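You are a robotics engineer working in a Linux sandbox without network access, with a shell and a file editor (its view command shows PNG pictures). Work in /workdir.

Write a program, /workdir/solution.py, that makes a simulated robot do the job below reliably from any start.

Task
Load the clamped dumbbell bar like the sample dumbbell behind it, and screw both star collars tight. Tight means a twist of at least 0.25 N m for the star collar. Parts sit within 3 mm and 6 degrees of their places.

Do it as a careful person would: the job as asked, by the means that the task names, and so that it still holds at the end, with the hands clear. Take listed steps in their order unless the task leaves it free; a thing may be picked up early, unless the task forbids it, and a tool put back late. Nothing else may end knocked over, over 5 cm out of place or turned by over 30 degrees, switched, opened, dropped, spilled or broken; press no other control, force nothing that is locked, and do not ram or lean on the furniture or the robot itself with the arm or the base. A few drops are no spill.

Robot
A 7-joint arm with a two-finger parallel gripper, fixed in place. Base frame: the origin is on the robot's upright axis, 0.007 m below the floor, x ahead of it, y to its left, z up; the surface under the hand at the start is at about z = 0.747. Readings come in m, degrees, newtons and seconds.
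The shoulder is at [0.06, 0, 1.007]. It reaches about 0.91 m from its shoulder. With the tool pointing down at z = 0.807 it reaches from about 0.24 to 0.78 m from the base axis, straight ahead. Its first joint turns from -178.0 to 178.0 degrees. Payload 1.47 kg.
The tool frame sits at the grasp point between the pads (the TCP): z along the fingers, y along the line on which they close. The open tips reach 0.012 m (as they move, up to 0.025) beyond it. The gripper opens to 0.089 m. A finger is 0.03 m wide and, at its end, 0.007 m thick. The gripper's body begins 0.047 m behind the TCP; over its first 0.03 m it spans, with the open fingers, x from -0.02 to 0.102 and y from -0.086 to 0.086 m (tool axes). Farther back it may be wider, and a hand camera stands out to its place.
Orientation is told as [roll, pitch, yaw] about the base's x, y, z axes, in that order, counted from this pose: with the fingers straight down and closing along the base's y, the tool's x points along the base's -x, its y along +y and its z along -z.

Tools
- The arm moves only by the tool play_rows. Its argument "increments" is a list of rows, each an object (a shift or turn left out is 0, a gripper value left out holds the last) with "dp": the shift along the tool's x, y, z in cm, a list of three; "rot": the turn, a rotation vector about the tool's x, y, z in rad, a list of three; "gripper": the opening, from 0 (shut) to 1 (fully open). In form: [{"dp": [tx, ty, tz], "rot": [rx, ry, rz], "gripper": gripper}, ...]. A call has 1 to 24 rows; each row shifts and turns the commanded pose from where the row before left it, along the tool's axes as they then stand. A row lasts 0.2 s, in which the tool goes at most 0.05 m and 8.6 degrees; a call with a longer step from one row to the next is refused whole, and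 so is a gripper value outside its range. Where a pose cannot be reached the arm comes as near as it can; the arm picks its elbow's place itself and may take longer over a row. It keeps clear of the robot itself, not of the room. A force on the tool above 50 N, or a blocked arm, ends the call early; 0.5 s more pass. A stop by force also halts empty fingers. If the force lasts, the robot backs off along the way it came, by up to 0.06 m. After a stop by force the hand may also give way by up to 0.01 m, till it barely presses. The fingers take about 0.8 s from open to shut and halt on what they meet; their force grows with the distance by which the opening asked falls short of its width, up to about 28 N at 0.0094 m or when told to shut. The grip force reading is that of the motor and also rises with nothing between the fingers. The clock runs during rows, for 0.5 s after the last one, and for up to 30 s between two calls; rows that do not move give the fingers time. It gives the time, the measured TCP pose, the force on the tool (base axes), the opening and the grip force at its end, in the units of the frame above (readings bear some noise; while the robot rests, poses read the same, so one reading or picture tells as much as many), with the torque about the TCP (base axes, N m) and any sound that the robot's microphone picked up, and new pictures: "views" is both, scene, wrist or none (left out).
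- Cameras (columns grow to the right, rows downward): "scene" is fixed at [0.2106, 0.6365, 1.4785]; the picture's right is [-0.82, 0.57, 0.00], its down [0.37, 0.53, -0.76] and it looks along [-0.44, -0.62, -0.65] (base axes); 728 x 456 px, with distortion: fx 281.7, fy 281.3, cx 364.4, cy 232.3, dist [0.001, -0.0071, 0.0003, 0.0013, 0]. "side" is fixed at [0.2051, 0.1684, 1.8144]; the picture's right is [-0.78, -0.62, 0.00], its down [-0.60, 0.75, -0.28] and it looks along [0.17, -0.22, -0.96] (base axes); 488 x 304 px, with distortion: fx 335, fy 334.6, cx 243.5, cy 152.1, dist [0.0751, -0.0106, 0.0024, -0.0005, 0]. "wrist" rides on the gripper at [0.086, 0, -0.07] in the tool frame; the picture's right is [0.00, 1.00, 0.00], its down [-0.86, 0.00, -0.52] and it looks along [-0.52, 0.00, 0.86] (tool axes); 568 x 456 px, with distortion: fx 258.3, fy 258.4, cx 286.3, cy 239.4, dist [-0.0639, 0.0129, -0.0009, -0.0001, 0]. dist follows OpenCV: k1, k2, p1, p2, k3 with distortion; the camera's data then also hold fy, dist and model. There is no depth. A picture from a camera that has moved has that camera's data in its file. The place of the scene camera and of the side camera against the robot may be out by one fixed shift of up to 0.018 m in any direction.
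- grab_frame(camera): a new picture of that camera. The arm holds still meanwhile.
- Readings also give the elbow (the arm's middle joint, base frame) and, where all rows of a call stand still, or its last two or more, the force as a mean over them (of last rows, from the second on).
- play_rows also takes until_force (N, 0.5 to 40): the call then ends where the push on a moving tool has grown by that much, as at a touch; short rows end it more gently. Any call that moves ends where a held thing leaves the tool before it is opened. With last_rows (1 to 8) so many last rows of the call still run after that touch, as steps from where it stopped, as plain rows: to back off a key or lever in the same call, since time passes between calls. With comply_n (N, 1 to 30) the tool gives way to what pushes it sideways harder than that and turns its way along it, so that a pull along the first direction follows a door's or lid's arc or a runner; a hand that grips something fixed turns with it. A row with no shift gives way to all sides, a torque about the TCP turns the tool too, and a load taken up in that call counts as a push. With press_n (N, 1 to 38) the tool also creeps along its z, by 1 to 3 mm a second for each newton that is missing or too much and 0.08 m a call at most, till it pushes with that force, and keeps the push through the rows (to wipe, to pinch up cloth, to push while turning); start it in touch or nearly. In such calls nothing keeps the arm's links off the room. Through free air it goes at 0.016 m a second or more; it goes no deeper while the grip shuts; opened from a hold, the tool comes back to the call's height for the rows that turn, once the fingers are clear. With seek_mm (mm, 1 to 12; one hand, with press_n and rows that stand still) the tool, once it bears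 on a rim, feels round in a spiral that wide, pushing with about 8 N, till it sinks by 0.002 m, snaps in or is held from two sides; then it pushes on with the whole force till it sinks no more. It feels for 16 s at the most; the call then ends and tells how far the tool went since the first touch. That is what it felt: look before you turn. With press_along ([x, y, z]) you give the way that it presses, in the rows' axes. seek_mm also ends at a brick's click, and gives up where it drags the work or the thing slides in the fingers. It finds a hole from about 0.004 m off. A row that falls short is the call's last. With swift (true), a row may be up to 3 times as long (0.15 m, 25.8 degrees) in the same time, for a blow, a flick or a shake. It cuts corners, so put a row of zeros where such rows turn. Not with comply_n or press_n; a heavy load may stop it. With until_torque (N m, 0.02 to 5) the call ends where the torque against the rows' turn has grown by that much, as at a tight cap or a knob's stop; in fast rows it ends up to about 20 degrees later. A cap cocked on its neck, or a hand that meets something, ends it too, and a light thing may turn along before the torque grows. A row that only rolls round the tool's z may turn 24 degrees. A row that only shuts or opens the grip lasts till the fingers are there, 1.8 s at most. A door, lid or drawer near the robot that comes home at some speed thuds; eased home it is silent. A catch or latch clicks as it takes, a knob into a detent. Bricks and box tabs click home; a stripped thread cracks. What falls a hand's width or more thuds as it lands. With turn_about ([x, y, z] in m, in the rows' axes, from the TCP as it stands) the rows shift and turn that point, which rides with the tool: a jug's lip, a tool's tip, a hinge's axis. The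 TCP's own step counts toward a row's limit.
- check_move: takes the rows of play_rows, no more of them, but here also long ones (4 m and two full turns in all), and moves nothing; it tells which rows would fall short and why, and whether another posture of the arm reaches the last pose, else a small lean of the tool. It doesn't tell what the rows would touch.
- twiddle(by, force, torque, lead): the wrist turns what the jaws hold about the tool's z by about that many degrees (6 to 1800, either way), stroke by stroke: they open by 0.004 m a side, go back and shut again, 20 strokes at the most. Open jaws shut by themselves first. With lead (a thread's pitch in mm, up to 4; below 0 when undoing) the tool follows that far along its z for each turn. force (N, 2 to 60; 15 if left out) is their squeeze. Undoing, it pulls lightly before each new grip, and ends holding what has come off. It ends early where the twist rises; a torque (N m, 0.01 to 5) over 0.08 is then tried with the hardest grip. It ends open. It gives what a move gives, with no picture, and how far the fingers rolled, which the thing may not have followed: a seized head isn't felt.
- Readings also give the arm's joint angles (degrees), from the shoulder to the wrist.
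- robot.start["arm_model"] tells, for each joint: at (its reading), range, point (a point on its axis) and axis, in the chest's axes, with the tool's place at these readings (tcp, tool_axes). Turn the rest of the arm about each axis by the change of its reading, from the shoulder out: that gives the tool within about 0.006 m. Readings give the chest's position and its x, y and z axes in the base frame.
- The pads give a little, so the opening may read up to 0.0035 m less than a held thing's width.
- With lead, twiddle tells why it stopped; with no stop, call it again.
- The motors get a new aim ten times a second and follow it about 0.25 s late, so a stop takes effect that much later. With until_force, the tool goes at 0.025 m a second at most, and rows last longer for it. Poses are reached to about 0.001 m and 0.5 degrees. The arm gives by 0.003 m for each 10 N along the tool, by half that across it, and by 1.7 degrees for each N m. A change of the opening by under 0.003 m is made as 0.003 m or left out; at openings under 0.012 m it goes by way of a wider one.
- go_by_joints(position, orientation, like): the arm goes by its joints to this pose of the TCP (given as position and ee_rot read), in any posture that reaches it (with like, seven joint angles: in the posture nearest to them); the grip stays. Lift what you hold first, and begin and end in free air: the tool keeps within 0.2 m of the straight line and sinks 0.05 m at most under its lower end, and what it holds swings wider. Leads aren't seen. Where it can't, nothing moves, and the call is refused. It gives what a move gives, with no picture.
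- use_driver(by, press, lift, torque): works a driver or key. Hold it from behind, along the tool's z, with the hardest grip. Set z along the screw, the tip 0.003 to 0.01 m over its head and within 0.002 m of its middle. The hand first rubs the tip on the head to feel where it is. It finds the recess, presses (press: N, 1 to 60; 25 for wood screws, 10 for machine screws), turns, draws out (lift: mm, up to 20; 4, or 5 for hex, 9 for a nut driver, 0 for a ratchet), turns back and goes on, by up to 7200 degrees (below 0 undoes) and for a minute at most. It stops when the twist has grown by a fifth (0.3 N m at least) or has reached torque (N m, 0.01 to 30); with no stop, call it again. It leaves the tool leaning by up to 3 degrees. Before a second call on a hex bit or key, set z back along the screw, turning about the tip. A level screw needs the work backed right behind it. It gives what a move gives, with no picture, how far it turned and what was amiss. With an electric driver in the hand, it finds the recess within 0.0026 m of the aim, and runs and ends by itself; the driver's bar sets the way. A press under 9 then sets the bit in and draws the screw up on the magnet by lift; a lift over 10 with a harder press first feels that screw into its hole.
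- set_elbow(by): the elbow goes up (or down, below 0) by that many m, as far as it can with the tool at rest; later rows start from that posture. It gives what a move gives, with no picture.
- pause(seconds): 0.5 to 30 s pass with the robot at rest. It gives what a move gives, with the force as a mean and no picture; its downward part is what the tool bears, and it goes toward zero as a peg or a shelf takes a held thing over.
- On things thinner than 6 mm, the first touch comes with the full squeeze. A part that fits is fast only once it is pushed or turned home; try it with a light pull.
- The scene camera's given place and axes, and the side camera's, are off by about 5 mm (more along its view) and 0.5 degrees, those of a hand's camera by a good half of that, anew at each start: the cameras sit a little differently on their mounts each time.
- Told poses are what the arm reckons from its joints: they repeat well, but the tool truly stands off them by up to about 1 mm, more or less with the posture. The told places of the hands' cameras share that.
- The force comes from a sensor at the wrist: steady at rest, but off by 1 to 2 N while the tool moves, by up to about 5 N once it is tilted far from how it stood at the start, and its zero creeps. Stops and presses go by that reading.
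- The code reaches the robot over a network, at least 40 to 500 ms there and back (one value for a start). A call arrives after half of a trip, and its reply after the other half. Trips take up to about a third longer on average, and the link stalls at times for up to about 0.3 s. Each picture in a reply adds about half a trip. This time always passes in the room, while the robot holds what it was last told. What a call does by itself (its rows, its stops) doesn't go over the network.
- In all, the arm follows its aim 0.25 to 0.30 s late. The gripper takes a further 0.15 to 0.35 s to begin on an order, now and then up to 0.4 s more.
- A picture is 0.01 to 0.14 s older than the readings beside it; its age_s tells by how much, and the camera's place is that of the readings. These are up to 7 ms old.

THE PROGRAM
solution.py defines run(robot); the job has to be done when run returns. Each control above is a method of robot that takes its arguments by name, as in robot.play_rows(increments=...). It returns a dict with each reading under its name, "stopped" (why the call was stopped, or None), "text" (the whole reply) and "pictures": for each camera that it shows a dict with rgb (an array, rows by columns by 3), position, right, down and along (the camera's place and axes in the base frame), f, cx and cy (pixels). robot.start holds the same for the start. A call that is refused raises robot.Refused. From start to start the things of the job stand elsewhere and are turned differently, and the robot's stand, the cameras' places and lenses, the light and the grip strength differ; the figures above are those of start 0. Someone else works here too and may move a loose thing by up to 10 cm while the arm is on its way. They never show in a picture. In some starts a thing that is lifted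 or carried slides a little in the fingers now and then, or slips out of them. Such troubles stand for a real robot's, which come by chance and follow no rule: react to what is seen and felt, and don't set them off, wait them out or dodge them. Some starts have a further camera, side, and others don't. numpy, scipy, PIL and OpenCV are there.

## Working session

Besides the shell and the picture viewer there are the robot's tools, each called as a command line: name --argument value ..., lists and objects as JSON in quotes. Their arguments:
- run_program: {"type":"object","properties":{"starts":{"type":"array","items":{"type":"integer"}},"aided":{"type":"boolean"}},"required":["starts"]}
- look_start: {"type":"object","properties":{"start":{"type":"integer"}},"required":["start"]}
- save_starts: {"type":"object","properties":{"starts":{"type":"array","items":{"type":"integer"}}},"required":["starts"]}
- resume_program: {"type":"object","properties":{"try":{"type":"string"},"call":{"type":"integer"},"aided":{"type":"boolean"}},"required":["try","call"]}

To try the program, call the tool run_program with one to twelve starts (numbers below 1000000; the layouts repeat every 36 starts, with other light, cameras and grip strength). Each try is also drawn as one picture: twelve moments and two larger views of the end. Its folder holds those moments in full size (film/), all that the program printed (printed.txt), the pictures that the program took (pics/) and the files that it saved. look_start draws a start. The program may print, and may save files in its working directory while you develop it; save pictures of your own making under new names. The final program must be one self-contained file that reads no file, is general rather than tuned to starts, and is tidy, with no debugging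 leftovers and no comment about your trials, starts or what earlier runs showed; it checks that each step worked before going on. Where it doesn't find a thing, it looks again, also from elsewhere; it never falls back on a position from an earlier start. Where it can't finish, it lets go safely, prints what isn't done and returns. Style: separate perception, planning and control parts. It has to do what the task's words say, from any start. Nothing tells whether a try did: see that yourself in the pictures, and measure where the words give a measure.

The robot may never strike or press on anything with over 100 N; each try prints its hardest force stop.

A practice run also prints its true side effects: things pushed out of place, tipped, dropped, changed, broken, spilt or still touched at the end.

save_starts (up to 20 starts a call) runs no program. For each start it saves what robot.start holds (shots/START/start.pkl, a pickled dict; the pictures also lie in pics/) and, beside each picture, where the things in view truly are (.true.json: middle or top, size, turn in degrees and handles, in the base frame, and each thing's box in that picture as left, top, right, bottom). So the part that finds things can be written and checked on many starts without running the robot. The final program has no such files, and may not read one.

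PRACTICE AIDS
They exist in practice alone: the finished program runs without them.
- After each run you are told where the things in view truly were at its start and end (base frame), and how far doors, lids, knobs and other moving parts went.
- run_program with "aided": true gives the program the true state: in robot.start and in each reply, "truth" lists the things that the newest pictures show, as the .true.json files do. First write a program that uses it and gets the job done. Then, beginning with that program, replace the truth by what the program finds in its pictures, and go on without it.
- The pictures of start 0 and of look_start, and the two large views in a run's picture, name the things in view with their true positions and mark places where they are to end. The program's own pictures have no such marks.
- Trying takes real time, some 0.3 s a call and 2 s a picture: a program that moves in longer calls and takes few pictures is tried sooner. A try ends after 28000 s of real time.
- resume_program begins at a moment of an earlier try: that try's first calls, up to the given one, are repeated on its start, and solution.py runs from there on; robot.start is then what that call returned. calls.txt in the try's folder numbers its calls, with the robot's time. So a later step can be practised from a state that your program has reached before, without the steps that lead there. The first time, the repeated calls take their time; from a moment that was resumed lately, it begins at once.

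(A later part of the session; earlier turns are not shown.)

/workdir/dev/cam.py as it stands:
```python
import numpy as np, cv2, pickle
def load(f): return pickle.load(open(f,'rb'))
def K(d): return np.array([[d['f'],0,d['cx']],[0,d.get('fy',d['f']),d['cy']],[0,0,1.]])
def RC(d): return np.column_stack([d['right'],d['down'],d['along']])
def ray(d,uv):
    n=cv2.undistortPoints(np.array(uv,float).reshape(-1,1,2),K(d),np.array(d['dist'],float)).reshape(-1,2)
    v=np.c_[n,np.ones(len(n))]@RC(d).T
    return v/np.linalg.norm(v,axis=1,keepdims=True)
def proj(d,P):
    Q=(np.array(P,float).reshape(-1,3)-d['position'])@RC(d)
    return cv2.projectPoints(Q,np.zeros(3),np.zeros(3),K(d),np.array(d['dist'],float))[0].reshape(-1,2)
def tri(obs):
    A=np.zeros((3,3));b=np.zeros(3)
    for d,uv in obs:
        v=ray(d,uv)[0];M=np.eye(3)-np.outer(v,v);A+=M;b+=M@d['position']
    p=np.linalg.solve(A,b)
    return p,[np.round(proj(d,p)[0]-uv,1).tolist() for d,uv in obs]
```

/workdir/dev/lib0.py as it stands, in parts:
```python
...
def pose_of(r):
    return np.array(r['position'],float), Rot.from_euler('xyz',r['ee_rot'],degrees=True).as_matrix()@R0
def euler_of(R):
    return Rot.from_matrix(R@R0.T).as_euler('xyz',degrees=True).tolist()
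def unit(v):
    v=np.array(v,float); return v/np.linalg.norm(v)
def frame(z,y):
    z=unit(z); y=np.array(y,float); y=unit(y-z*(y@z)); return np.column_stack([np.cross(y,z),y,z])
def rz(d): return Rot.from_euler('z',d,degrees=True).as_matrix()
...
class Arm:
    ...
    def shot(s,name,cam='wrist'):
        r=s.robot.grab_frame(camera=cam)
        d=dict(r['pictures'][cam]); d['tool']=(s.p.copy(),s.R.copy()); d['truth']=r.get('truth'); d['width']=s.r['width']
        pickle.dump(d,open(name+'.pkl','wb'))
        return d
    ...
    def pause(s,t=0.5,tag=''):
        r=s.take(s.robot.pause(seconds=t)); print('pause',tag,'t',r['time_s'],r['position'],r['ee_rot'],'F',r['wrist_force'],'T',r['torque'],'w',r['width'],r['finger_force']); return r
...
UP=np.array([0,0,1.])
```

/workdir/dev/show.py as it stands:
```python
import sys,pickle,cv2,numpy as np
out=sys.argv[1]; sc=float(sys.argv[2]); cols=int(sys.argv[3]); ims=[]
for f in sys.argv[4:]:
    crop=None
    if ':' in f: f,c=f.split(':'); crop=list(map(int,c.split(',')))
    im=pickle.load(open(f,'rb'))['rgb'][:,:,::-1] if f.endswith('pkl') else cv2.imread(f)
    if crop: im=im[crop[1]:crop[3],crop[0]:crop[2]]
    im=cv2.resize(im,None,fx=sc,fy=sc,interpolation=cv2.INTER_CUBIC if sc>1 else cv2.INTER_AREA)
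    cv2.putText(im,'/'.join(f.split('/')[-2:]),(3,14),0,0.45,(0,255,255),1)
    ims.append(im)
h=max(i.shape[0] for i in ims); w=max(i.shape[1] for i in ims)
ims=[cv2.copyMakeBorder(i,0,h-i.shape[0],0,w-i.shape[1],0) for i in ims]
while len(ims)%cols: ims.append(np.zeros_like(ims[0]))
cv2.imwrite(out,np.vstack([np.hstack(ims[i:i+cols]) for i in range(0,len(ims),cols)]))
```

View /workdir/tmp/a.png

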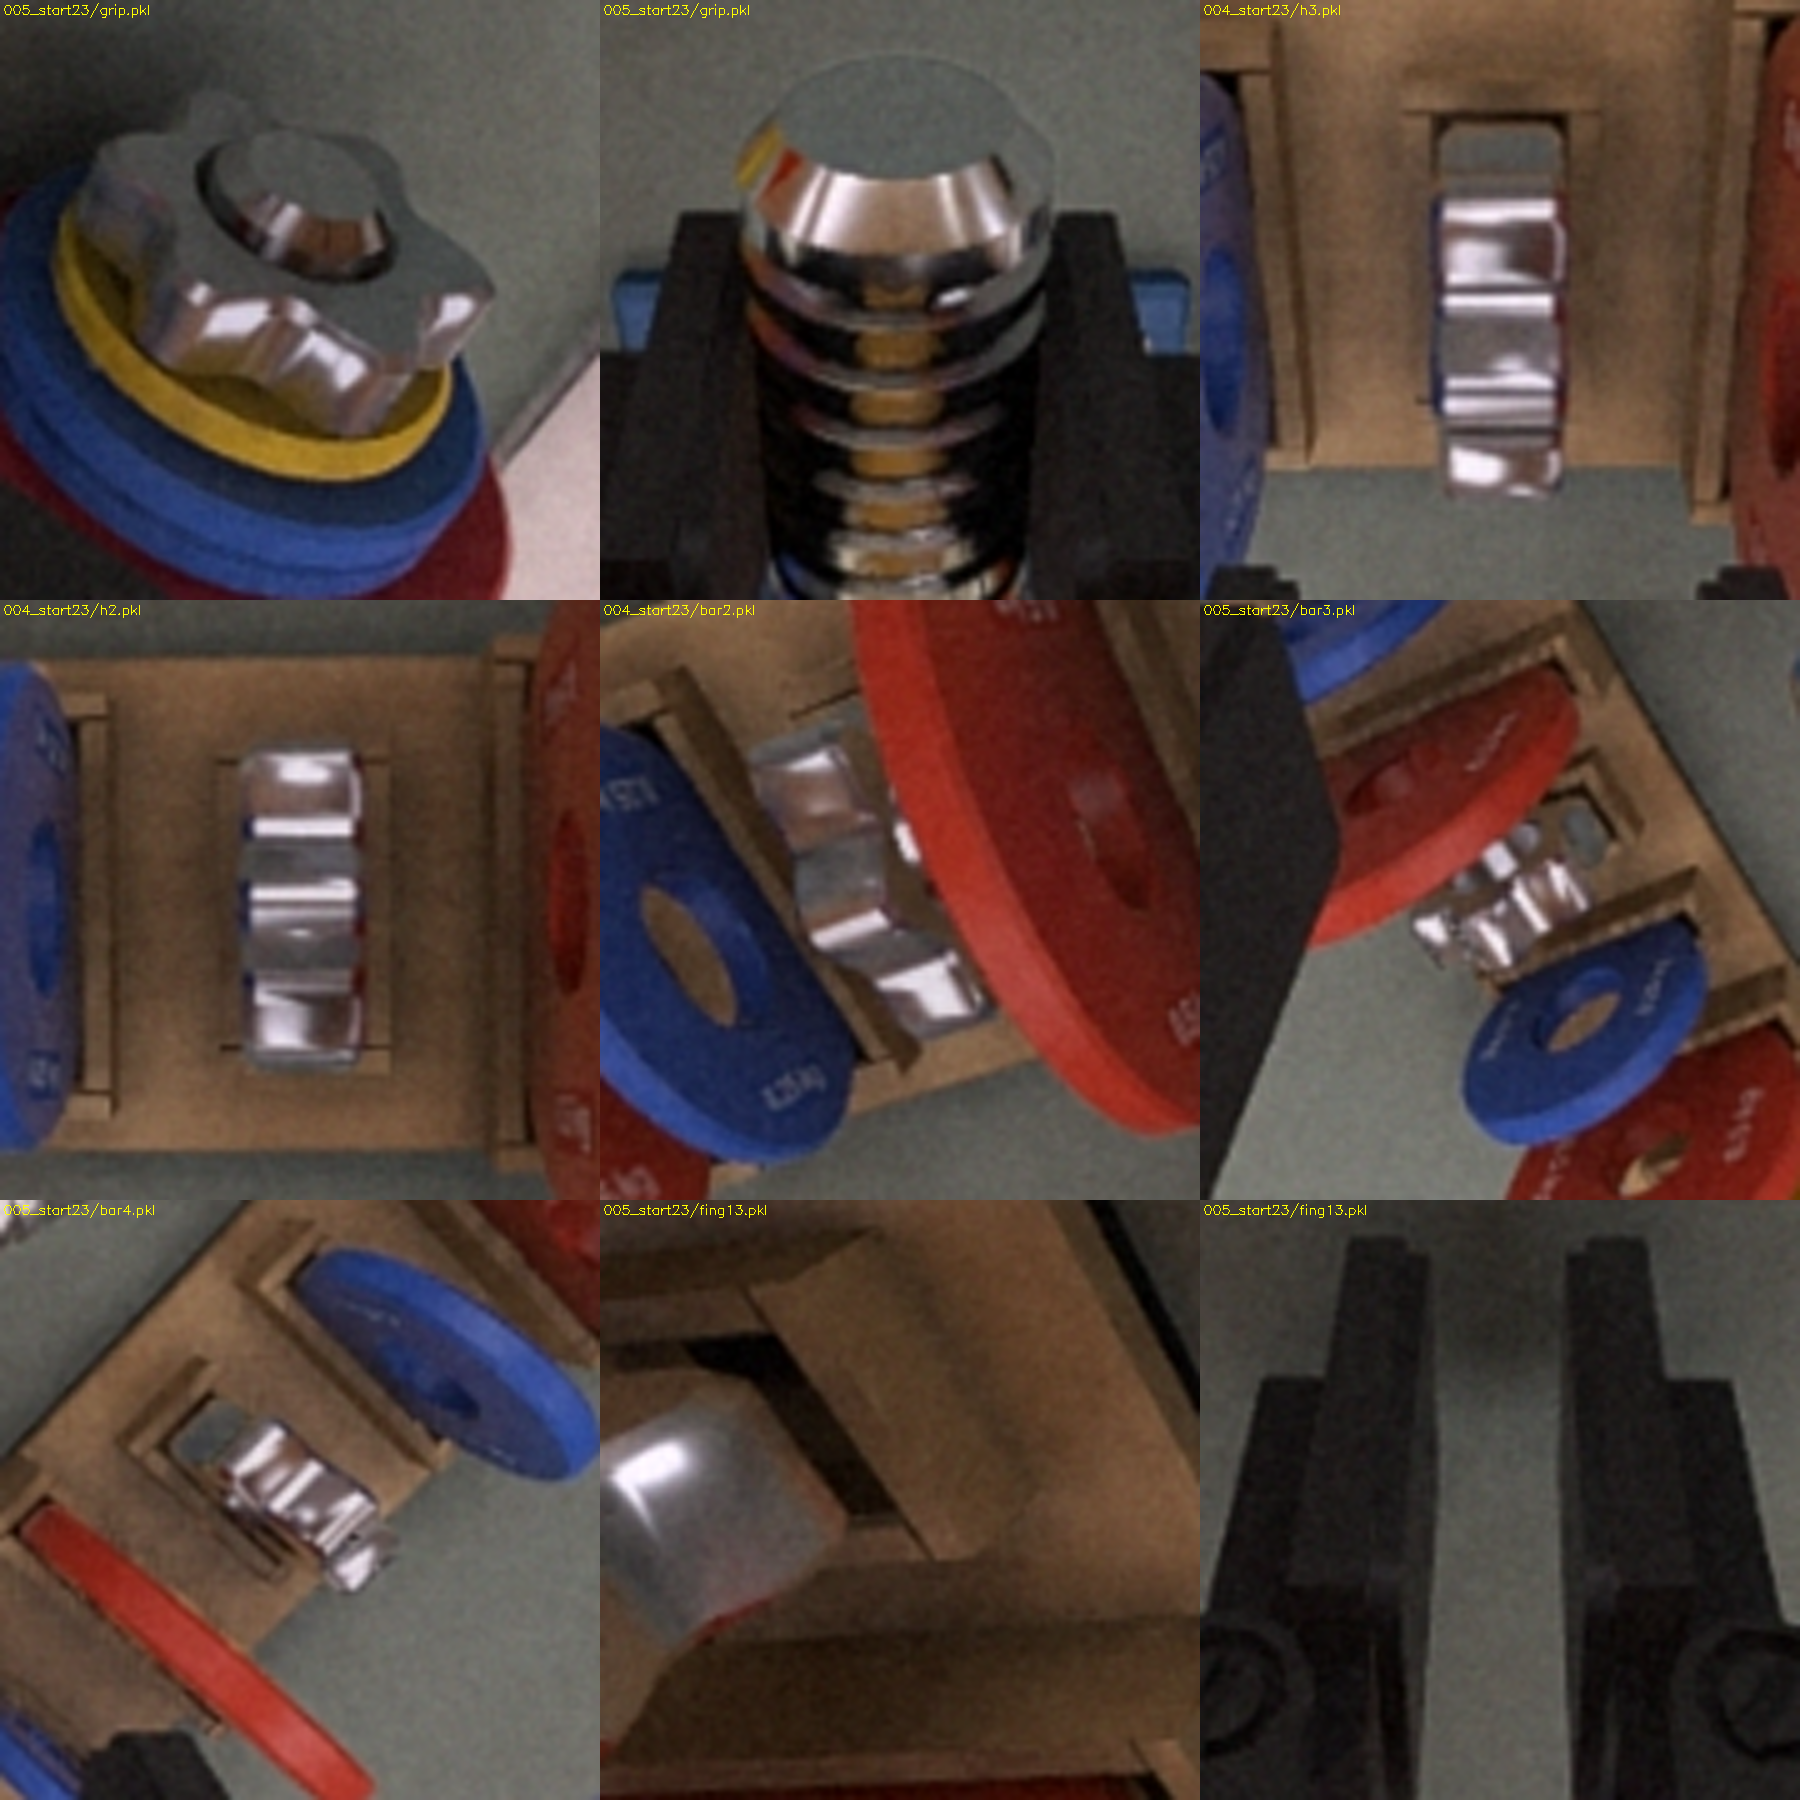

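View /workdir/runs/005_start23/film.png

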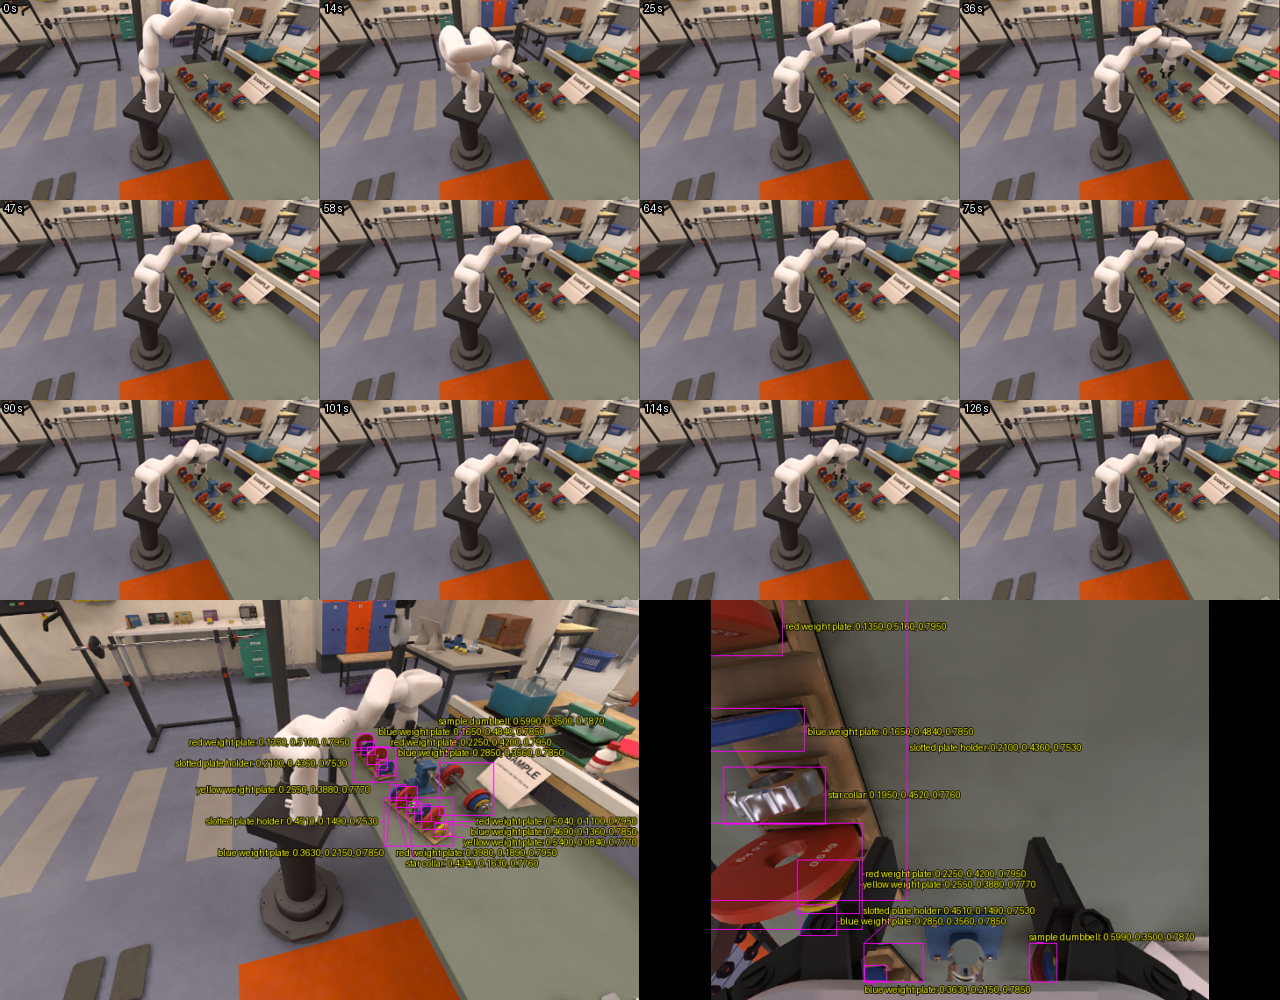

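```bash
cd /workdir; cat > tmp/ba.py <<'E'
import sys; sys.path.insert(0,'dev')
from cam import *
from lib0 import *
from scipy.optimize import least_squares
fs=['runs/005_start23/bar%d.pkl'%i for i in range(5)]+['runs/004_start23/%s.pkl'%n for n in ['bar0','bar1','bar2','sample']]
V=[load(f) for f in fs]
c=np.array([0.4395,0.3428,0.74]);R=rz(127.2)
M=np.array([[0,23.6,120],[0,-23.6,120],[-42.3,37.5,8.5],[-42.3,-37.5,8.5],[42.3,-37.5,8.5],[42.3,37.5,8.5]])/1000
P0=c+M@R.T
obs=[];tiles=[]
for i,d in enumerate(V):
    im=cv2.GaussianBlur(d['rgb'].astype(np.float32),(0,0),0.7)
    b=(im[...,2]-im[...,0])/(im.sum(2)+20)
    m=(b<0.12).astype(np.uint8)
    n,lab,st,cen=cv2.connectedComponentsWithStats(m,connectivity=4)
    for j,uv in enumerate(proj(d,P0)):
        k=np.argmin(np.linalg.norm(cen-uv,axis=1)+1000*((st[:,4]<12)|(st[:,4]>400)))
        if np.linalg.norm(cen[k]-uv)<10:
            cs=cv2.findContours((lab==k).astype(np.uint8),cv2.RETR_EXTERNAL,cv2.CHAIN_APPROX_NONE)[0][0]
            mo=cv2.moments(cv2.convexHull(cs)); obs.append((i,j,np.array([mo['m10'],mo['m01']])/mo['m00']))
def fix(d,x):
    e=dict(d);C=RC(d); e['position']=d['position']+C@x[:3]; C=C@Rot.from_rotvec(x[3:6]).as_matrix(); e['right'],e['down'],e['along']=C.T; return e
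for sel in (range(9),range(5),[0,1,3,4]):
  def res(x):
    P=x[6:].reshape(6,3)
    return np.concatenate([proj(fix(V[i],x),P[j])[0]-uv for i,j,uv in obs if i in sel]+[x[:3]/0.003*0.3,x[3:6]/0.005*0.3])
  s=least_squares(res,np.r_[np.zeros(6),P0.ravel()],x_scale=1e-3)
  print(len(obs),'rms',np.std(s.fun),s.x[:3]*1000,np.degrees(s.x[3:6]))
  P=s.x[6:].reshape(6,3); cc=P[2:].mean(0); u=P[4]+P[5]-P[2]-P[3]; yaw=np.degrees(np.arctan2(u[1],u[0])); print(cc,yaw)
  print((((P-[cc[0],cc[1],0.74])@rz(yaw))*1000).round(1).tolist())
E
python3 tmp/ba.py
cat > tmp/col.py <<'E'
import sys,json; sys.path.insert(0,'dev')
from cam import *
from lib0 import *
for i in range(36):
    s=load(f'shots/{i}/start.pkl'); d=s['pictures']['wrist']
    hsv=cv2.cvtColor(cv2.GaussianBlur(d['rgb'],(0,0),0.8).astype(np.float32)/255,cv2.COLOR_RGB2HSV)
    out={}
    for t in json.load(open(f'shots/{i}/pics/000_wrist.true.json'))['things']:
        if 'weight' not in t['name']: continue
        r=t['size'][0]/2-0.004; w=rz(t['yaw'])@[1,0,0]
        P=[np.array(t['centre'])+r*(np.sin(a)*w+np.cos(a)*UP) for a in np.linspace(-.7,.7,9)]
        for x,y in proj(d,P).round().astype(int):
            if 0<=x<568 and 0<=y<275: out.setdefault(t['name'][0],[]).append(hsv[y,x])
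    txt=''
    for k in 'rby':
        if k in out:
            a=np.array(out[k]); 
            if k=='r': a[:,0]=(a[:,0]+180)%360-180
            txt+=' %s %4.0f %.2f %.2f |'%(k,*np.median(a,0))
    print(i,txt)
E
python3 tmp/col.py
```

```text
32 rms 0.668717906970557 [1.51130963 1.83220152 2.68337714] [0.05430717 0.08172388 0.14871846]
[0.4398686  0.34569347 0.7468799 ] 126.866808140582
[[-0.4, 23.5, 120.7], [-0.3, -24.1, 121.9], [-42.3, 36.7, 9.3], [-41.8, -36.7, 0.2], [42.1, -37.1, 9.6], [42.0, 37.1, 8.5]]
32 rms 0.6654114316696859 [ 0.173023   -1.62095741  1.0244071 ] [-0.77449308  0.38658187 -0.36548794]
[0.43931136 0.34441581 0.74685288] 126.88869474116997
[[0.4, 22.4, 121.0], [0.9, -25.9, 122.2], [-43.2, 37.0, 8.2], [-41.3, -37.0, -0.6], [42.8, -37.4, 11.9], [41.7, 37.4, 7.9]]
32 rms 0.6883600312916558 [ 0.58751117 -1.88157128  0.64555909] [-0.8848748   0.27342569 -0.2052576 ]
[0.4484155  0.45964811 1.44534459] -112.68765131397791
[[463.0, -203.8, -3972.6], [87.1, 48.4, 122.6], [-275.0, -90.2, 2790.4], [99.1, 90.2, 0.1], [56.0, 18.0, 12.6], [119.8, -18.0, 18.2]]
0  r   12 0.75 0.68 | b  225 0.62 0.48 | y   54 0.67 0.65 |
1  r    8 0.75 0.73 | b  222 0.53 0.59 | y   46 0.75 0.74 |
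2  r   11 0.80 0.83 | b  220 0.63 0.73 | y   55 0.82 0.75 |
3  r   53 0.10 0.41 | b  163 0.22 0.43 |
4  r   -1 0.59 0.64 | b  222 0.39 0.42 |
5  r   -2 0.67 0.73 | b  215 0.50 0.40 | y   39 0.79 0.55 |
6 
7  r    7 0.70 0.78 | b  231 0.42 0.46 | y   49 0.59 0.99 |
8  r    8 0.74 0.60 | b  232 0.43 0.55 | y   45 0.79 0.53 |
9  r   -4 0.67 0.96 | b  220 0.60 0.81 | y   48 0.70 0.89 |
10  r   -6 0.68 0.73 | b  210 0.54 0.56 | y   45 0.70 0.71 |
11  r   11 0.75 0.84 | b  235 0.36 0.64 | y   45 0.70 0.93 |
12  r   -6 0.61 0.45 | b  213 0.41 0.31 | y   37 0.69 0.47 |
13  r    7 0.69 0.62 | b  225 0.40 0.44 | y   44 0.78 0.57 |
14  r    5 0.76 0.95 | b  224 0.59 0.73 | y   44 0.80 0.87 |
15  r   -8 0.71 0.89 | b  209 0.57 0.58 | y   45 0.69 0.92 |
16  r   -6 0.62 0.57 | b  210 0.51 0.40 | y   43 0.61 0.65 |
17  r   -1 0.56 0.79 | b  216 0.39 0.54 |
18  r   -4 0.71 0.73 | b  224 0.55 0.55 | y   38 0.68 0.72 |
19  r    9 0.73 0.65 | b  218 0.44 0.46 | y   45 0.75 0.64 |
20  r    4 0.67 0.70 | b  218 0.56 0.56 | y   46 0.66 0.74 |
21  r    6 0.74 0.74 | b  225 0.70 0.70 | y   51 0.85 0.56 |
22  r   12 0.82 0.85 | b  222 0.64 0.72 | y   50 0.96 0.60 |
23  r    6 0.77 0.75 | b  228 0.60 0.60 | y   32 0.80 0.72 |
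24  r   11 0.66 0.65 | b  229 0.23 0.46 | y   41 0.79 0.47 |
25  r   -5 0.66 0.84 | b  214 0.52 0.61 | y   40 0.68 0.88 |
26  r   -3 0.31 0.58 | b  212 0.37 0.52 | y   39 0.60 0.62 |
27  r    2 0.72 0.67 | b  220 0.57 0.55 | y   45 0.79 0.71 |
28  r   -1 0.67 0.78 | b  218 0.52 0.57 | y   40 0.65 0.80 |
29  r    9 0.60 0.57 | b  223 0.59 0.55 | y   53 0.77 0.49 |
30  r   -2 0.69 0.90 | b  213 0.62 0.65 | y   44 0.85 0.65 |
31  r   11 0.75 0.88 | b  223 0.41 0.63 | y   43 0.79 0.73 |
32  r   -5 0.71 0.76 | b  219 0.60 0.59 | y   40 0.73 0.85 |
33  r   -3 0.74 0.88 | b  229 0.51 0.44 |
34  r   -7 0.75 0.80 | b  216 0.71 0.63 | y   42 0.98 0.49 |
35  r   -2 0.72 0.71 | b  222 0.62 0.57 | y   41 0.78 0.75 |
```

```bash
cd /workdir; python3 dev/show.py tmp/a.png 4 2 shots/30/pics/000_scene.png:528,10,728,190 shots/14/pics/000_scene.png:500,20,728,200 shots/35/pics/000_scene.png:250,60,470,280 runs/004_start23/h3.pkl:60,250,280,456
```

```text
(no output)
```

View /workdir/tmp/a.png

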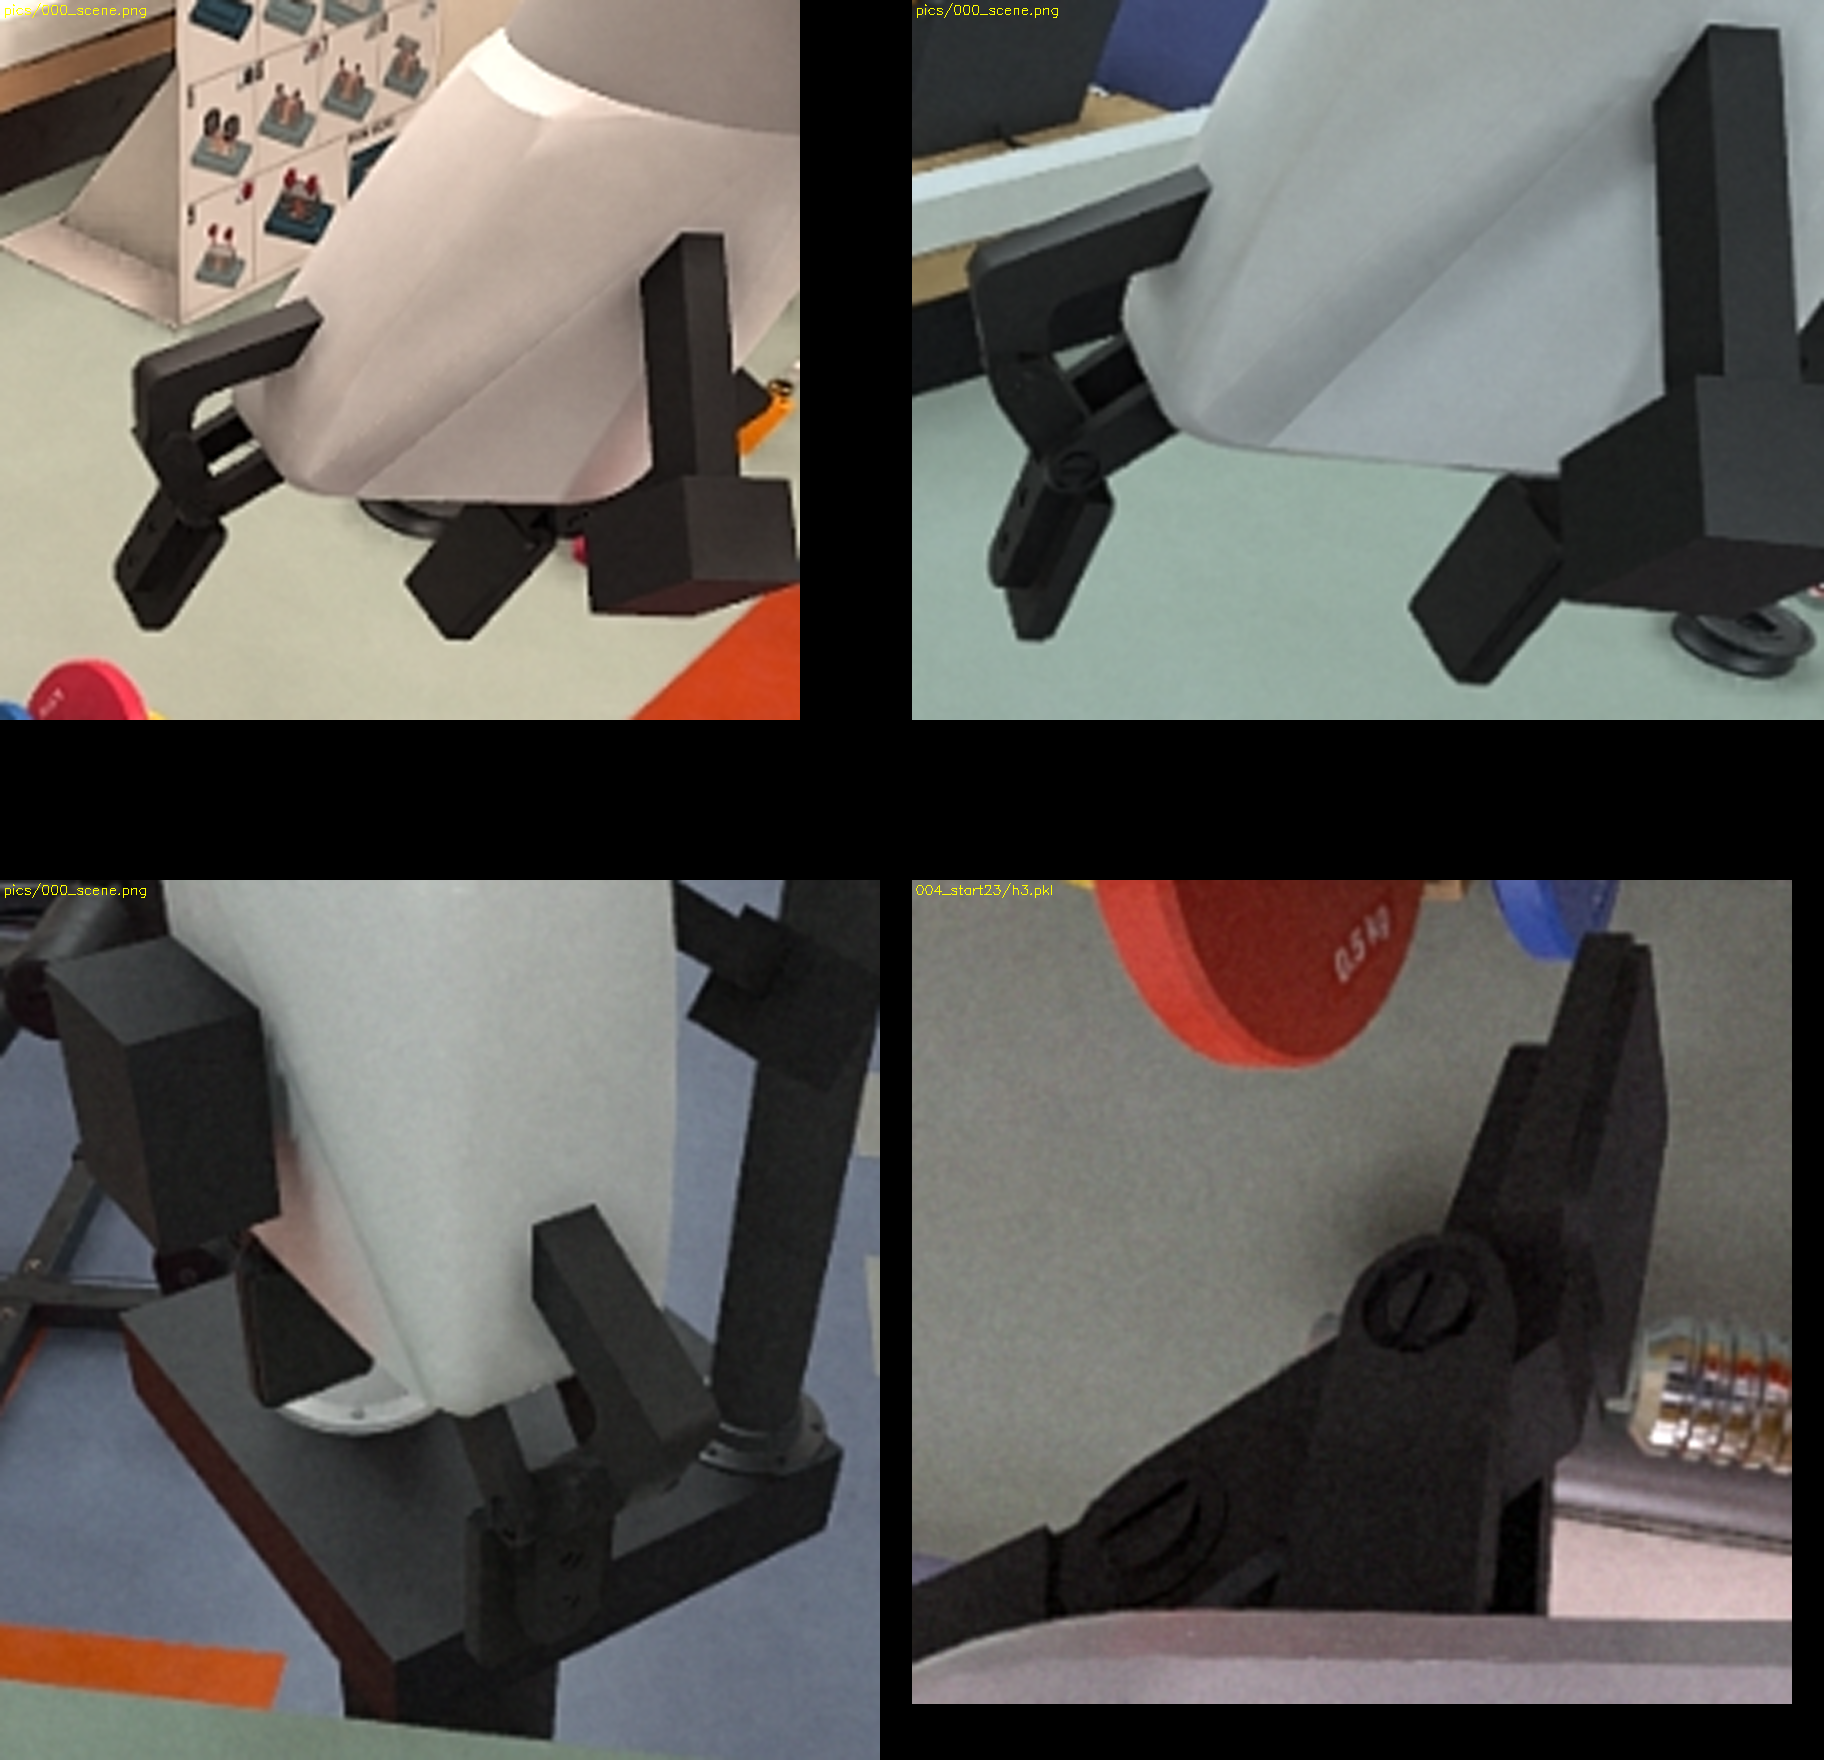

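```bash
cd /workdir; cat > dev/lib1.py <<'E'
class Arm2(Arm):
    """s.p,s.R: commanded; s.mp,s.mR measured"""
    def __init__(s,robot,B=None,c=None):
        Arm.__init__(s,robot); s.mp,s.mR=s.p.copy(),s.R.copy(); s.B=B; s.c=c
    def take(s,r):
        s.r=r; s.mp,s.mR=pose_of(r); return r
    def rep(s,tag):
        r=s.r; B=s.B
        extra=[l for l in r['text'].split('\n') if l.split(':')[0] not in ('time_s','position','ee_rot','wrist_force','torque','width','finger_force','joint angles','elbow','chest position','chest axes','mean force',"joints allow a turn about the tool's z of")]
        print('%-8s t=%.0f'%(tag,r['time_s']),'at',np.round(1000*(s.mp-s.c)@B,1),'err',np.round(1000*(s.mp-s.p)@B,1),np.round(np.degrees(Rot.from_matrix(s.mR@s.R.T).as_rotvec())@B,1),'F',np.round(np.array(r['wrist_force'])@B,1),'T',np.round(np.array(r['torque'])@B,2),'w %.1f'%(1000*r['width']),'ff',r['finger_force'],[e[:110] for e in extra] or '')
    def go(s,p,R=None,step=0.04,ang=8.0,g=None,tag='go',rest=0,**k):
        R=s.R if R is None else R; p=np.array(p,float)
        rows=s.rows(p,R,step,ang,g)+[{}]*rest
        p0=s.p.copy()
        for i in range(0,len(rows),24):
            r=s.take(s.robot.play_rows(increments=rows[i:i+24],**k))
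            if r['stopped']: break
        if r['stopped']:
            d=unit(p-p0); s.p=p0+d*((s.mp-p0)@d)
        else: s.p,s.R=p,R
        s.rep(tag); return r
    def jaw(s,w,tag='jaw'):
        s.take(s.robot.play_rows(increments=[{'gripper':w/0.0888},{},{}])); s.rep(tag)
    def wait(s,tag='wait'):
        s.take(s.robot.pause(seconds=0.5)); s.rep(tag)
np.set_printoptions(suppress=True,linewidth=200)
E
cat > dev/e3.py <<'E'
def run(robot):
    c=np.array([0.4399,0.3457,0.835]); u=rz(126.87)@[1,0,0]; out=rz(36.87)@[1,0,0]
    a=Arm2(robot,np.column_stack([u,out,UP]),c)
    Rf=frame(-UP,-u); Rx=frame(-UP,out)
    p=np.array([0.25,0.40,0.99])
    a.take(robot.go_by_joints(position=p.tolist(),orientation=euler_of(Rf),like=[60,0,0,100,0,80,20])); a.p,a.R=p,Rf; a.rep('joints')
    Rh=frame(-UP,-(rz(133)@[1,0,0]))
    stack=0.070
    for n,(pc,t,rt) in enumerate([([0.225,0.42,0.795],0.011,0.024),([0.165,0.484,0.785],0.009,0.017),([0.255,0.388,0.777],0.008,0.0165)]):
        pc=np.array(pc); h=rt+0.025
        a.go([pc[0],pc[1],0.95],Rh,g=(t+0.010)/0.0888)
        a.go([pc[0],pc[1],0.89],rest=2); a.shot('pre%d'%n)
        a.go(pc+h*UP,step=0.005,until_force=5,tag='down')
        a.jaw(0)
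        a.go([pc[0],pc[1],0.97],step=0.02,rest=2,tag='lift'); a.shot('held%d'%n)
        q=c+u*(0.144+0.02)+h*UP
        a.go([q[0],q[1],0.97],Rf)
        a.go(q,step=0.02,rest=3,tag='pre'); a.shot('tip%d'%n)
        q=q-(a.mp-a.p); a.go(q,rest=3,tag='corr')
        end=stack+t/2+(0.018 if n else 0.012)
        for x in list(np.arange(0.144,end,-0.012))+[end]:
            r=a.go(q+u*(x-0.164),step=0.004,until_force=8,tag='in')
            if r['stopped']: break
        a.jaw(t+0.006,'open'); a.shot('rel%d'%n)
        a.go(a.p+0.05*UP,step=0.01)
        a.go(c+u*0.165+0.09*UP,Rx,g=0.032/0.0888)
        a.go(c+u*0.165+0.013*UP,step=0.02)
        a.go(c+u*0.08+0.013*UP,step=0.004,until_force=10,tag='push'); a.wait(); a.shot('push%d'%n)
        stack+=t
        a.go(a.p+0.01*u); a.go(a.p+0.1*UP)
    pc=np.array([0.195,0.452,0.776])
    Rc=frame(-UP,rz(44)@[1,0,0])
    a.go([pc[0],pc[1],0.95],Rh,g=0.028/0.0888); a.go([pc[0],pc[1],0.87],rest=2); a.shot('col')
    a.shot('scene','scene')
E
cat dev/lib0.py dev/lib1.py dev/e3.py > solution.py
```

```text
(no output)
```

run_program --starts '[23]' --aided true

```text
start 23: the program ran to its end; ended at 146 s after 83 calls; force stops 0; side effects: none; picture: runs/006_start23/film.png
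truly, at the start (base frame, m): red weight plate middle [0.225, 0.42, 0.795], turned 43.0 degrees; red weight plate middle [0.135, 0.516, 0.795], turned 43.0 degrees; blue weight plate middle [0.285, 0.356, 0.785], turned 43.0 degrees; blue weight plate middle [0.165, 0.484, 0.785], turned 43.0 degrees; yellow weight plate middle [0.255, 0.388, 0.777], turned 43.0 degrees; red weight plate middle [0.398, 0.189, 0.795], turned 53.0 degrees; red weight plate middle [0.504, 0.11, 0.795], turned 53.0 degrees; blue weight plate middle [0.363, 0.215, 0.785], turned 53.0 degrees; blue weight plate middle [0.469, 0.136, 0.785], turned 53.0 degrees; yellow weight plate middle [0.54, 0.084, 0.777], turned 53.0 degrees; star collar middle [0.195, 0.452, 0.776], turned -46.0 degrees; star collar middle [0.434, 0.163, 0.776], turned -35.0 degrees; sample dumbbell middle [0.599, 0.35, 0.787], turned -54.0 degrees; slotted plate holder middle [0.21, 0.436, 0.753], turned -47.0 degrees; slotted plate holder middle [0.451, 0.149, 0.753], turned -37.0 degrees
truly, at the end (base frame, m): red weight plate middle [0.394, 0.405, 0.834], turned 38.0 degrees; red weight plate middle [0.135, 0.516, 0.796], turned 43.0 degrees; blue weight plate middle [0.285, 0.356, 0.785], turned 43.0 degrees; blue weight plate middle [0.388, 0.413, 0.834], turned 38.0 degrees; yellow weight plate middle [0.383, 0.42, 0.834], turned 38.0 degrees; red weight plate middle [0.398, 0.189, 0.795], turned 53.0 degrees; red weight plate middle [0.504, 0.11, 0.795], turned 53.0 degrees; blue weight plate middle [0.363, 0.215, 0.785], turned 53.0 degrees; blue weight plate middle [0.469, 0.136, 0.785], turned 53.0 degrees; yellow weight plate middle [0.54, 0.084, 0.777], turned 53.0 degrees; star collar middle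 [0.195, 0.452, 0.776], turned -46.0 degrees; star collar middle [0.434, 0.163, 0.776], turned -35.0 degrees; slotted plate holder middle [0.21, 0.436, 0.753], turned -47.0 degrees; slotted plate holder middle [0.451, 0.149, 0.753], turned -37.0 degrees; sample dumbbell middle [0.599, 0.35, 0.787], turned -54.0 degrees
2] T [0.02 0.01 0.  ] w 8.0 ff 27.6 
lift     t=111 at [ 144.1 -122.2  135. ] err [-0.7  0.4  0. ] [-0.  -0.1  0.1] F [-0.1  0.  -1.2] T [-0.    0.02 -0.02] w 8.0 ff 27.9 
go       t=113 at [164.1   0.6 135.8] err [0.1 0.6 0.8] [-0.2  0.   0. ] F [ 0.2 -0.4 -0.6] T [-0.08 -0.01 -0.01] w 8.0 ff 28.0 
pre      t=115 at [163.3   0.1  42.1] err [-0.7  0.1  0.6] [-0.2  0.   0. ] F [-0.1 -0.1 -1.1] T [-0.01  0.02 -0.01] w 8.0 ff 27.9 
corr     t=117 at [164.1   0.3  40.9] err [-0.6  0.4  0. ] [-0.2  0.   0. ] F [-0.1  0.2 -1.1] T [ 0.02  0.01 -0.01] w 8.0 ff 27.8 
in       t=119 at [144.9   0.   41.6] err [0.2 0.1 0.7] [-0.2  0.   0. ] F [ 0.1  0.1 -1. ] T [ 0.01 -0.01  0.  ] w 8.0 ff 27.9 
in       t=121 at [132.7  -0.5  42.1] err [ 0.  -0.4  1.2] [0. 0. 0.] F [ 0.1 -2.1  0.7] T [ 0.06 -0.02 -0.01] w 8.0 ff 28.0 
in       t=122 at [120.6   0.1  41.9] err [-0.1  0.2  1. ] [-0.1  0.   0. ] F [ 0.7 -1.6  0. ] T [ 0.07 -0.01 -0.01] w 8.0 ff 27.4 
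in       t=123 at [112.5   0.   41.8] err [-0.2  0.1  0.9] [0. 0. 0.] F [ 0.3 -2.   0.4] T [ 0.08 -0.02  0.  ] w 8.0 ff 28.6 
open     t=125 at [112.5   0.5  41.3] err [-0.2  0.6  0.4] [-0.  -0.1  0. ] F [0.1 0.1 0.1] T [ 0.01 -0.01 -0.01] w 13.6 ff 0.1 
go       t=128 at [112.5   0.5  91.3] err [-0.2  0.6  0.4] [0. 0. 0.] F [-0.1 -0.1 -0.1] T [-0.02  0.02 -0.01] w 13.6 ff 0.0 
go       t=131 at [164.8   0.7  89.6] err [-0.2  0.7 -0.4] [-0.1  0.   0.2] F [-0.2 -0.   0.1] T [-0.01  0.03  0.  ] w 31.5 ff 0.1 
go       t=132 at [164.7   0.3  13.4] err [-0.3  0.3  0.4] [-0.1  0.   0. ] F [0.  0.  0.2] T [-0.01  0.01 -0.01] w 31.5 ff 0.1 
push     t=136 at [112.9  -0.4  13.6] err [ 0.  -0.4  0.6] [-0.1  0.2  0.6] F [ 1.   0.  -0.3] T [-0.   -0.01 -0.01] w 31.5 ff 0.1 ['stopped in row 17: the force on the tool changed by as much as was asked; the commanded pose now lies on the r']
wait     t=138 at [113.1   0.5  13.6] err [0.2 0.5 0.6] [-0.2  0.2  0.1] F [ 1.4 -0.5  0. ] T [0.   0.   0.01] w 31.5 ff 0.0 
go       t=139 at [122.4   0.8  13. ] err [-0.5  0.8  0. ] [-0.2  0.2  0. ] F [-0.3  0.   0.1] T [ 0.01  0.06 -0.01] w 31.5 ff 0.0 
go       t=141 at [122.9  -0.4 112.6] err [-0.  -0.4 -0.4] [-0.2  0.2  0.1] F [-0.2  0.1 -0.3] T [ 0.    0.03 -0.01] w 31.5 ff 0.1 
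go       t=144 at [ 231.3 -132.4  114.6] err [-0.7 -0.3 -0.4] [-0.2 -0.2  0.1] F [-0.3  0.3  0.1] T [ 0.04  0.05 -0.01] w 27.6 ff 0.2 
go       t=145 at [ 231.6 -132.3   35. ] err [-0.4 -0.2  0. ] [-0.1 -0.1  0.3] F [-0.3  0.   0.1] T [-0.    0.04 -0.01] w 27.6 ff 0.1
```

```bash
cd /workdir; D=$(ls -d runs/* | tail -1); cat $D/printed.txt | grep -v '^go' | tr -s ' '| cut -c1-200; python3 dev/show.py tmp/a.png 0.8 4 $(for n in 0 1 2; do echo $D/pre$n.pkl $D/tip$n.pkl $D/rel$n.pkl $D/push$n.pkl; done)
```

```text
joints t=4 at [ 158. -119.4 155.5] err [ 0.6 -0. 0.5] [ 0. 0. -0.2] F [-0.1 0.1 0. ] T [0. 0.01 0. ] w 88.8 ff 0.0 
down t=11 at [ 188.5 -127.7 8.4] err [ 0.2 -0.4 -0.6] [-0. -0.1 0. ] F [0.1 0.1 0.1] T [0. 0. 0.] w 20.7 ff 0.1 
jaw t=13 at [ 188.6 -127.5 8.8] err [ 0.3 -0.2 -0.2] [-0.1 0. 0. ] F [-0.1 0.2 0.3] T [0.02 0.01 0. ] w 11.3 ff 27.9 
lift t=15 at [ 188.8 -127.3 134.8] err [ 0.4 0.1 -0.2] [-0.1 0. 0. ] F [-0.2 -0. -5.1] T [0. 0.03 0. ] w 10.8 ff 28.1 
pre t=20 at [164.4 -0.2 49.3] err [ 0.4 -0.2 0.3] [-0.1 -0.1 0.1] F [-0.2 -0. -4.8] T [-0.01 0.03 0. ] w 10.8 ff 27.9 
corr t=22 at [163.2 0.4 48.5] err [-0.4 0.2 -0.2] [-0.1 -0.1 0.1] F [-0.1 -0.1 -4.8] T [-0.02 0.01 0. ] w 10.8 ff 27.7 
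in t=24 at [144.3 -0.1 48.1] err [ 0.7 -0.3 -0.6] [0. 0. 0.1] F [ 1.1 -1.1 -4.9] T [ 0.02 0.02 -0.02] w 10.8 ff 27.8 
in t=26 at [131.8 -0.4 48. ] err [ 0.2 -0.6 -0.7] [ 0.2 -0.1 0.1] F [ 0.6 -2.7 -5.1] T [0.14 0.02 0.01] w 10.8 ff 28.0 
in t=27 at [119.9 -0.5 47.9] err [ 0.3 -0.7 -0.8] [ 0.2 -0.1 0.1] F [ 0.8 -2.3 -5.6] T [0.12 0. 0.01] w 10.8 ff 27.8 
in t=28 at [107.5 -0.2 48.3] err [-0.1 -0.4 -0.4] [ 0.1 -0.1 0.1] F [ 0.7 -2.4 -5.6] T [ 0.1 -0.04 0. ] w 10.8 ff 28.3 
in t=30 at [96. -0.4 48.4] err [ 0.4 -0.6 -0.3] [ 0.1 -0. 0.1] F [ 0.9 -2.1 -6. ] T [0.12 0.01 0. ] w 10.8 ff 28.2 
in t=31 at [86.9 0. 48.1] err [-0.2 -0.2 -0.6] [ 0.1 -0.1 0.1] F [ 0.4 -1.3 -5.2] T [0.1 0. 0. ] w 10.8 ff 28.1 
open t=33 at [87.5 0.2 49.3] err [0.4 0. 0.6] [ 0.1 -0.1 0.1] F [0. 0.1 0.1] T [ 0.01 -0. 0.01] w 16.8 ff 0.0 
push t=46 at [96.7 -0.2 13.8] err [ 0. -0.2 0.8] [-0.3 -0.1 0.5] F [1.9 0.3 0. ] T [-0.01 -0.03 0.02] w 32.0 ff 0.1 ['stopped in row 21: the force on the tool changed by as much as was asked; the comm
wait t=47 at [96.9 -0.2 13.8] err [ 0.2 -0.2 0.8] [-0.3 -0.1 0.1] F [ 1.2 0. -0.1] T [-0. -0.03 0.03] w 32.0 ff 0.2 
down t=60 at [ 275.4 -136.5 -7.2] err [-0.2 0.5 0.8] [-0.1 -0.2 -0. ] F [-0.1 0.1 0.1] T [0.02 0.01 0. ] w 18.9 ff 0.1 
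jaw t=62 at [ 275.4 -136.5 -7.1] err [-0.2 0.5 0.9] [-0.1 -0.1 -0. ] F [0.3 0.1 0.1] T [-0. 0.05 0. ] w 8.7 ff 27.6 
lift t=64 at [ 275.2 -136.9 136.1] err [-0.4 0.1 1.1] [-0.1 -0.2 -0. ] F [-0.2 -0. -2.4] T [-0.01 0.04 0. ] w 8.7 ff 27.8 
pre t=69 at [163.6 0.1 43. ] err [-0.4 0.1 1. ] [-0.1 -0.1 0. ] F [-0.1 -0.1 -2.3] T [-0.01 0.02 0. ] w 8.7 ff 28.0 
corr t=71 at [163.5 0.2 42.2] err [-1. 0.3 1.2] [-0.1 -0.1 0. ] F [-0.1 0.2 -2.3] T [0.02 0.01 0. ] w 8.7 ff 28.3 
in t=73 at [144.2 0.5 42. ] err [-0.2 0.6 1. ] [-0.1 0. 0. ] F [ 0.2 0. -2.5] T [ 0.02 -0.02 -0.01] w 8.7 ff 28.4 
in t=75 at [132.4 -0.6 42.4] err [ 0. -0.5 1.4] [0. 0. 0.] F [ 1. -1.8 -0.3] T [ 0.07 0.02 -0.01] w 8.7 ff 27.6 
in t=76 at [120.7 -0.1 42.5] err [ 0.3 -0. 1.5] [ 0. 0. -0.1] F [ 0.9 -1.5 -0.2] T [0.05 0.02 0. ] w 8.7 ff 27.5 
in t=78 at [107.7 0. 42.5] err [-0.7 0.1 1.5] [-0.1 -0.1 -0.1] F [-0.1 -0.5 -2.1] T [ 0.01 -0. 0. ] w 8.7 ff 28.1 
in t=79 at [103.4 0. 42.6] err [-0.6 0.1 1.6] [-0.1 -0. -0.1] F [ 0.3 -1. -0.9] T [ 0.03 -0. -0.01] w 8.7 ff 28.2 
open t=81 at [104.4 0. 42.5] err [0.4 0.1 1.5] [-0.1 -0.1 -0.1] F [ 0.1 -0.1 0. ] T [-0.02 -0. -0.01] w 14.7 ff 0.0 
push t=93 at [105.7 -0.1 15. ] err [ 0. -0.1 2. ] [-0.1 -0.1 0.3] F [ 1.8 -0.1 0.4] T [ 0.02 -0.02 0. ] w 32.0 ff 0.1 ['stopped in row 19: the force on the tool changed by as much as was asked; the co
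wait t=94 at [105.8 1. 14.1] err [0.1 1. 1.1] [-0.2 -0.1 0.3] F [1.5 0.2 0.9] T [-0.04 -0.03 0.01] w 32.0 ff 0.1 
down t=106 at [ 144.3 -121.8 -16.1] err [-0.5 0.8 0.4] [-0. -0.1 0.1] F [-0. 0.2 0.1] T [0.03 0.01 0. ] w 17.9 ff 0.1 
jaw t=108 at [ 144.2 -121.8 -16. ] err [-0.5 0.7 0.5] [-0. -0.1 0.1] F [-0.3 0.2 0.2] T [0.02 0.01 0. ] w 8.0 ff 27.6 
lift t=111 at [ 144.1 -122.2 135. ] err [-0.7 0.4 0. ] [-0. -0.1 0.1] F [-0.1 0. -1.2] T [-0. 0.02 -0.02] w 8.0 ff 27.9 
pre t=115 at [163.3 0.1 42.1] err [-0.7 0.1 0.6] [-0.2 0. 0. ] F [-0.1 -0.1 -1.1] T [-0.01 0.02 -0.01] w 8.0 ff 27.9 
corr t=117 at [164.1 0.3 40.9] err [-0.6 0.4 0. ] [-0.2 0. 0. ] F [-0.1 0.2 -1.1] T [ 0.02 0.01 -0.01] w 8.0 ff 27.8 
in t=119 at [144.9 0. 41.6] err [0.2 0.1 0.7] [-0.2 0. 0. ] F [ 0.1 0.1 -1. ] T [ 0.01 -0.01 0. ] w 8.0 ff 27.9 
in t=121 at [132.7 -0.5 42.1] err [ 0. -0.4 1.2] [0. 0. 0.] F [ 0.1 -2.1 0.7] T [ 0.06 -0.02 -0.01] w 8.0 ff 28.0 
in t=122 at [120.6 0.1 41.9] err [-0.1 0.2 1. ] [-0.1 0. 0. ] F [ 0.7 -1.6 0. ] T [ 0.07 -0.01 -0.01] w 8.0 ff 27.4 
in t=123 at [112.5 0. 41.8] err [-0.2 0.1 0.9] [0. 0. 0.] F [ 0.3 -2. 0.4] T [ 0.08 -0.02 0. ] w 8.0 ff 28.6 
open t=125 at [112.5 0.5 41.3] err [-0.2 0.6 0.4] [-0. -0.1 0. ] F [0.1 0.1 0.1] T [ 0.01 -0.01 -0.01] w 13.6 ff 0.1 
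push t=136 at [112.9 -0.4 13.6] err [ 0. -0.4 0.6] [-0.1 0.2 0.6] F [ 1. 0. -0.3] T [-0. -0.01 -0.01] w 31.5 ff 0.1 ['stopped in row 17: the force on the tool changed by as much as was asked; the comm
wait t=138 at [113.1 0.5 13.6] err [0.2 0.5 0.6] [-0.2 0.2 0.1] F [ 1.4 -0.5 0. ] T [0. 0. 0.01] w 31.5 ff 0.0 
```

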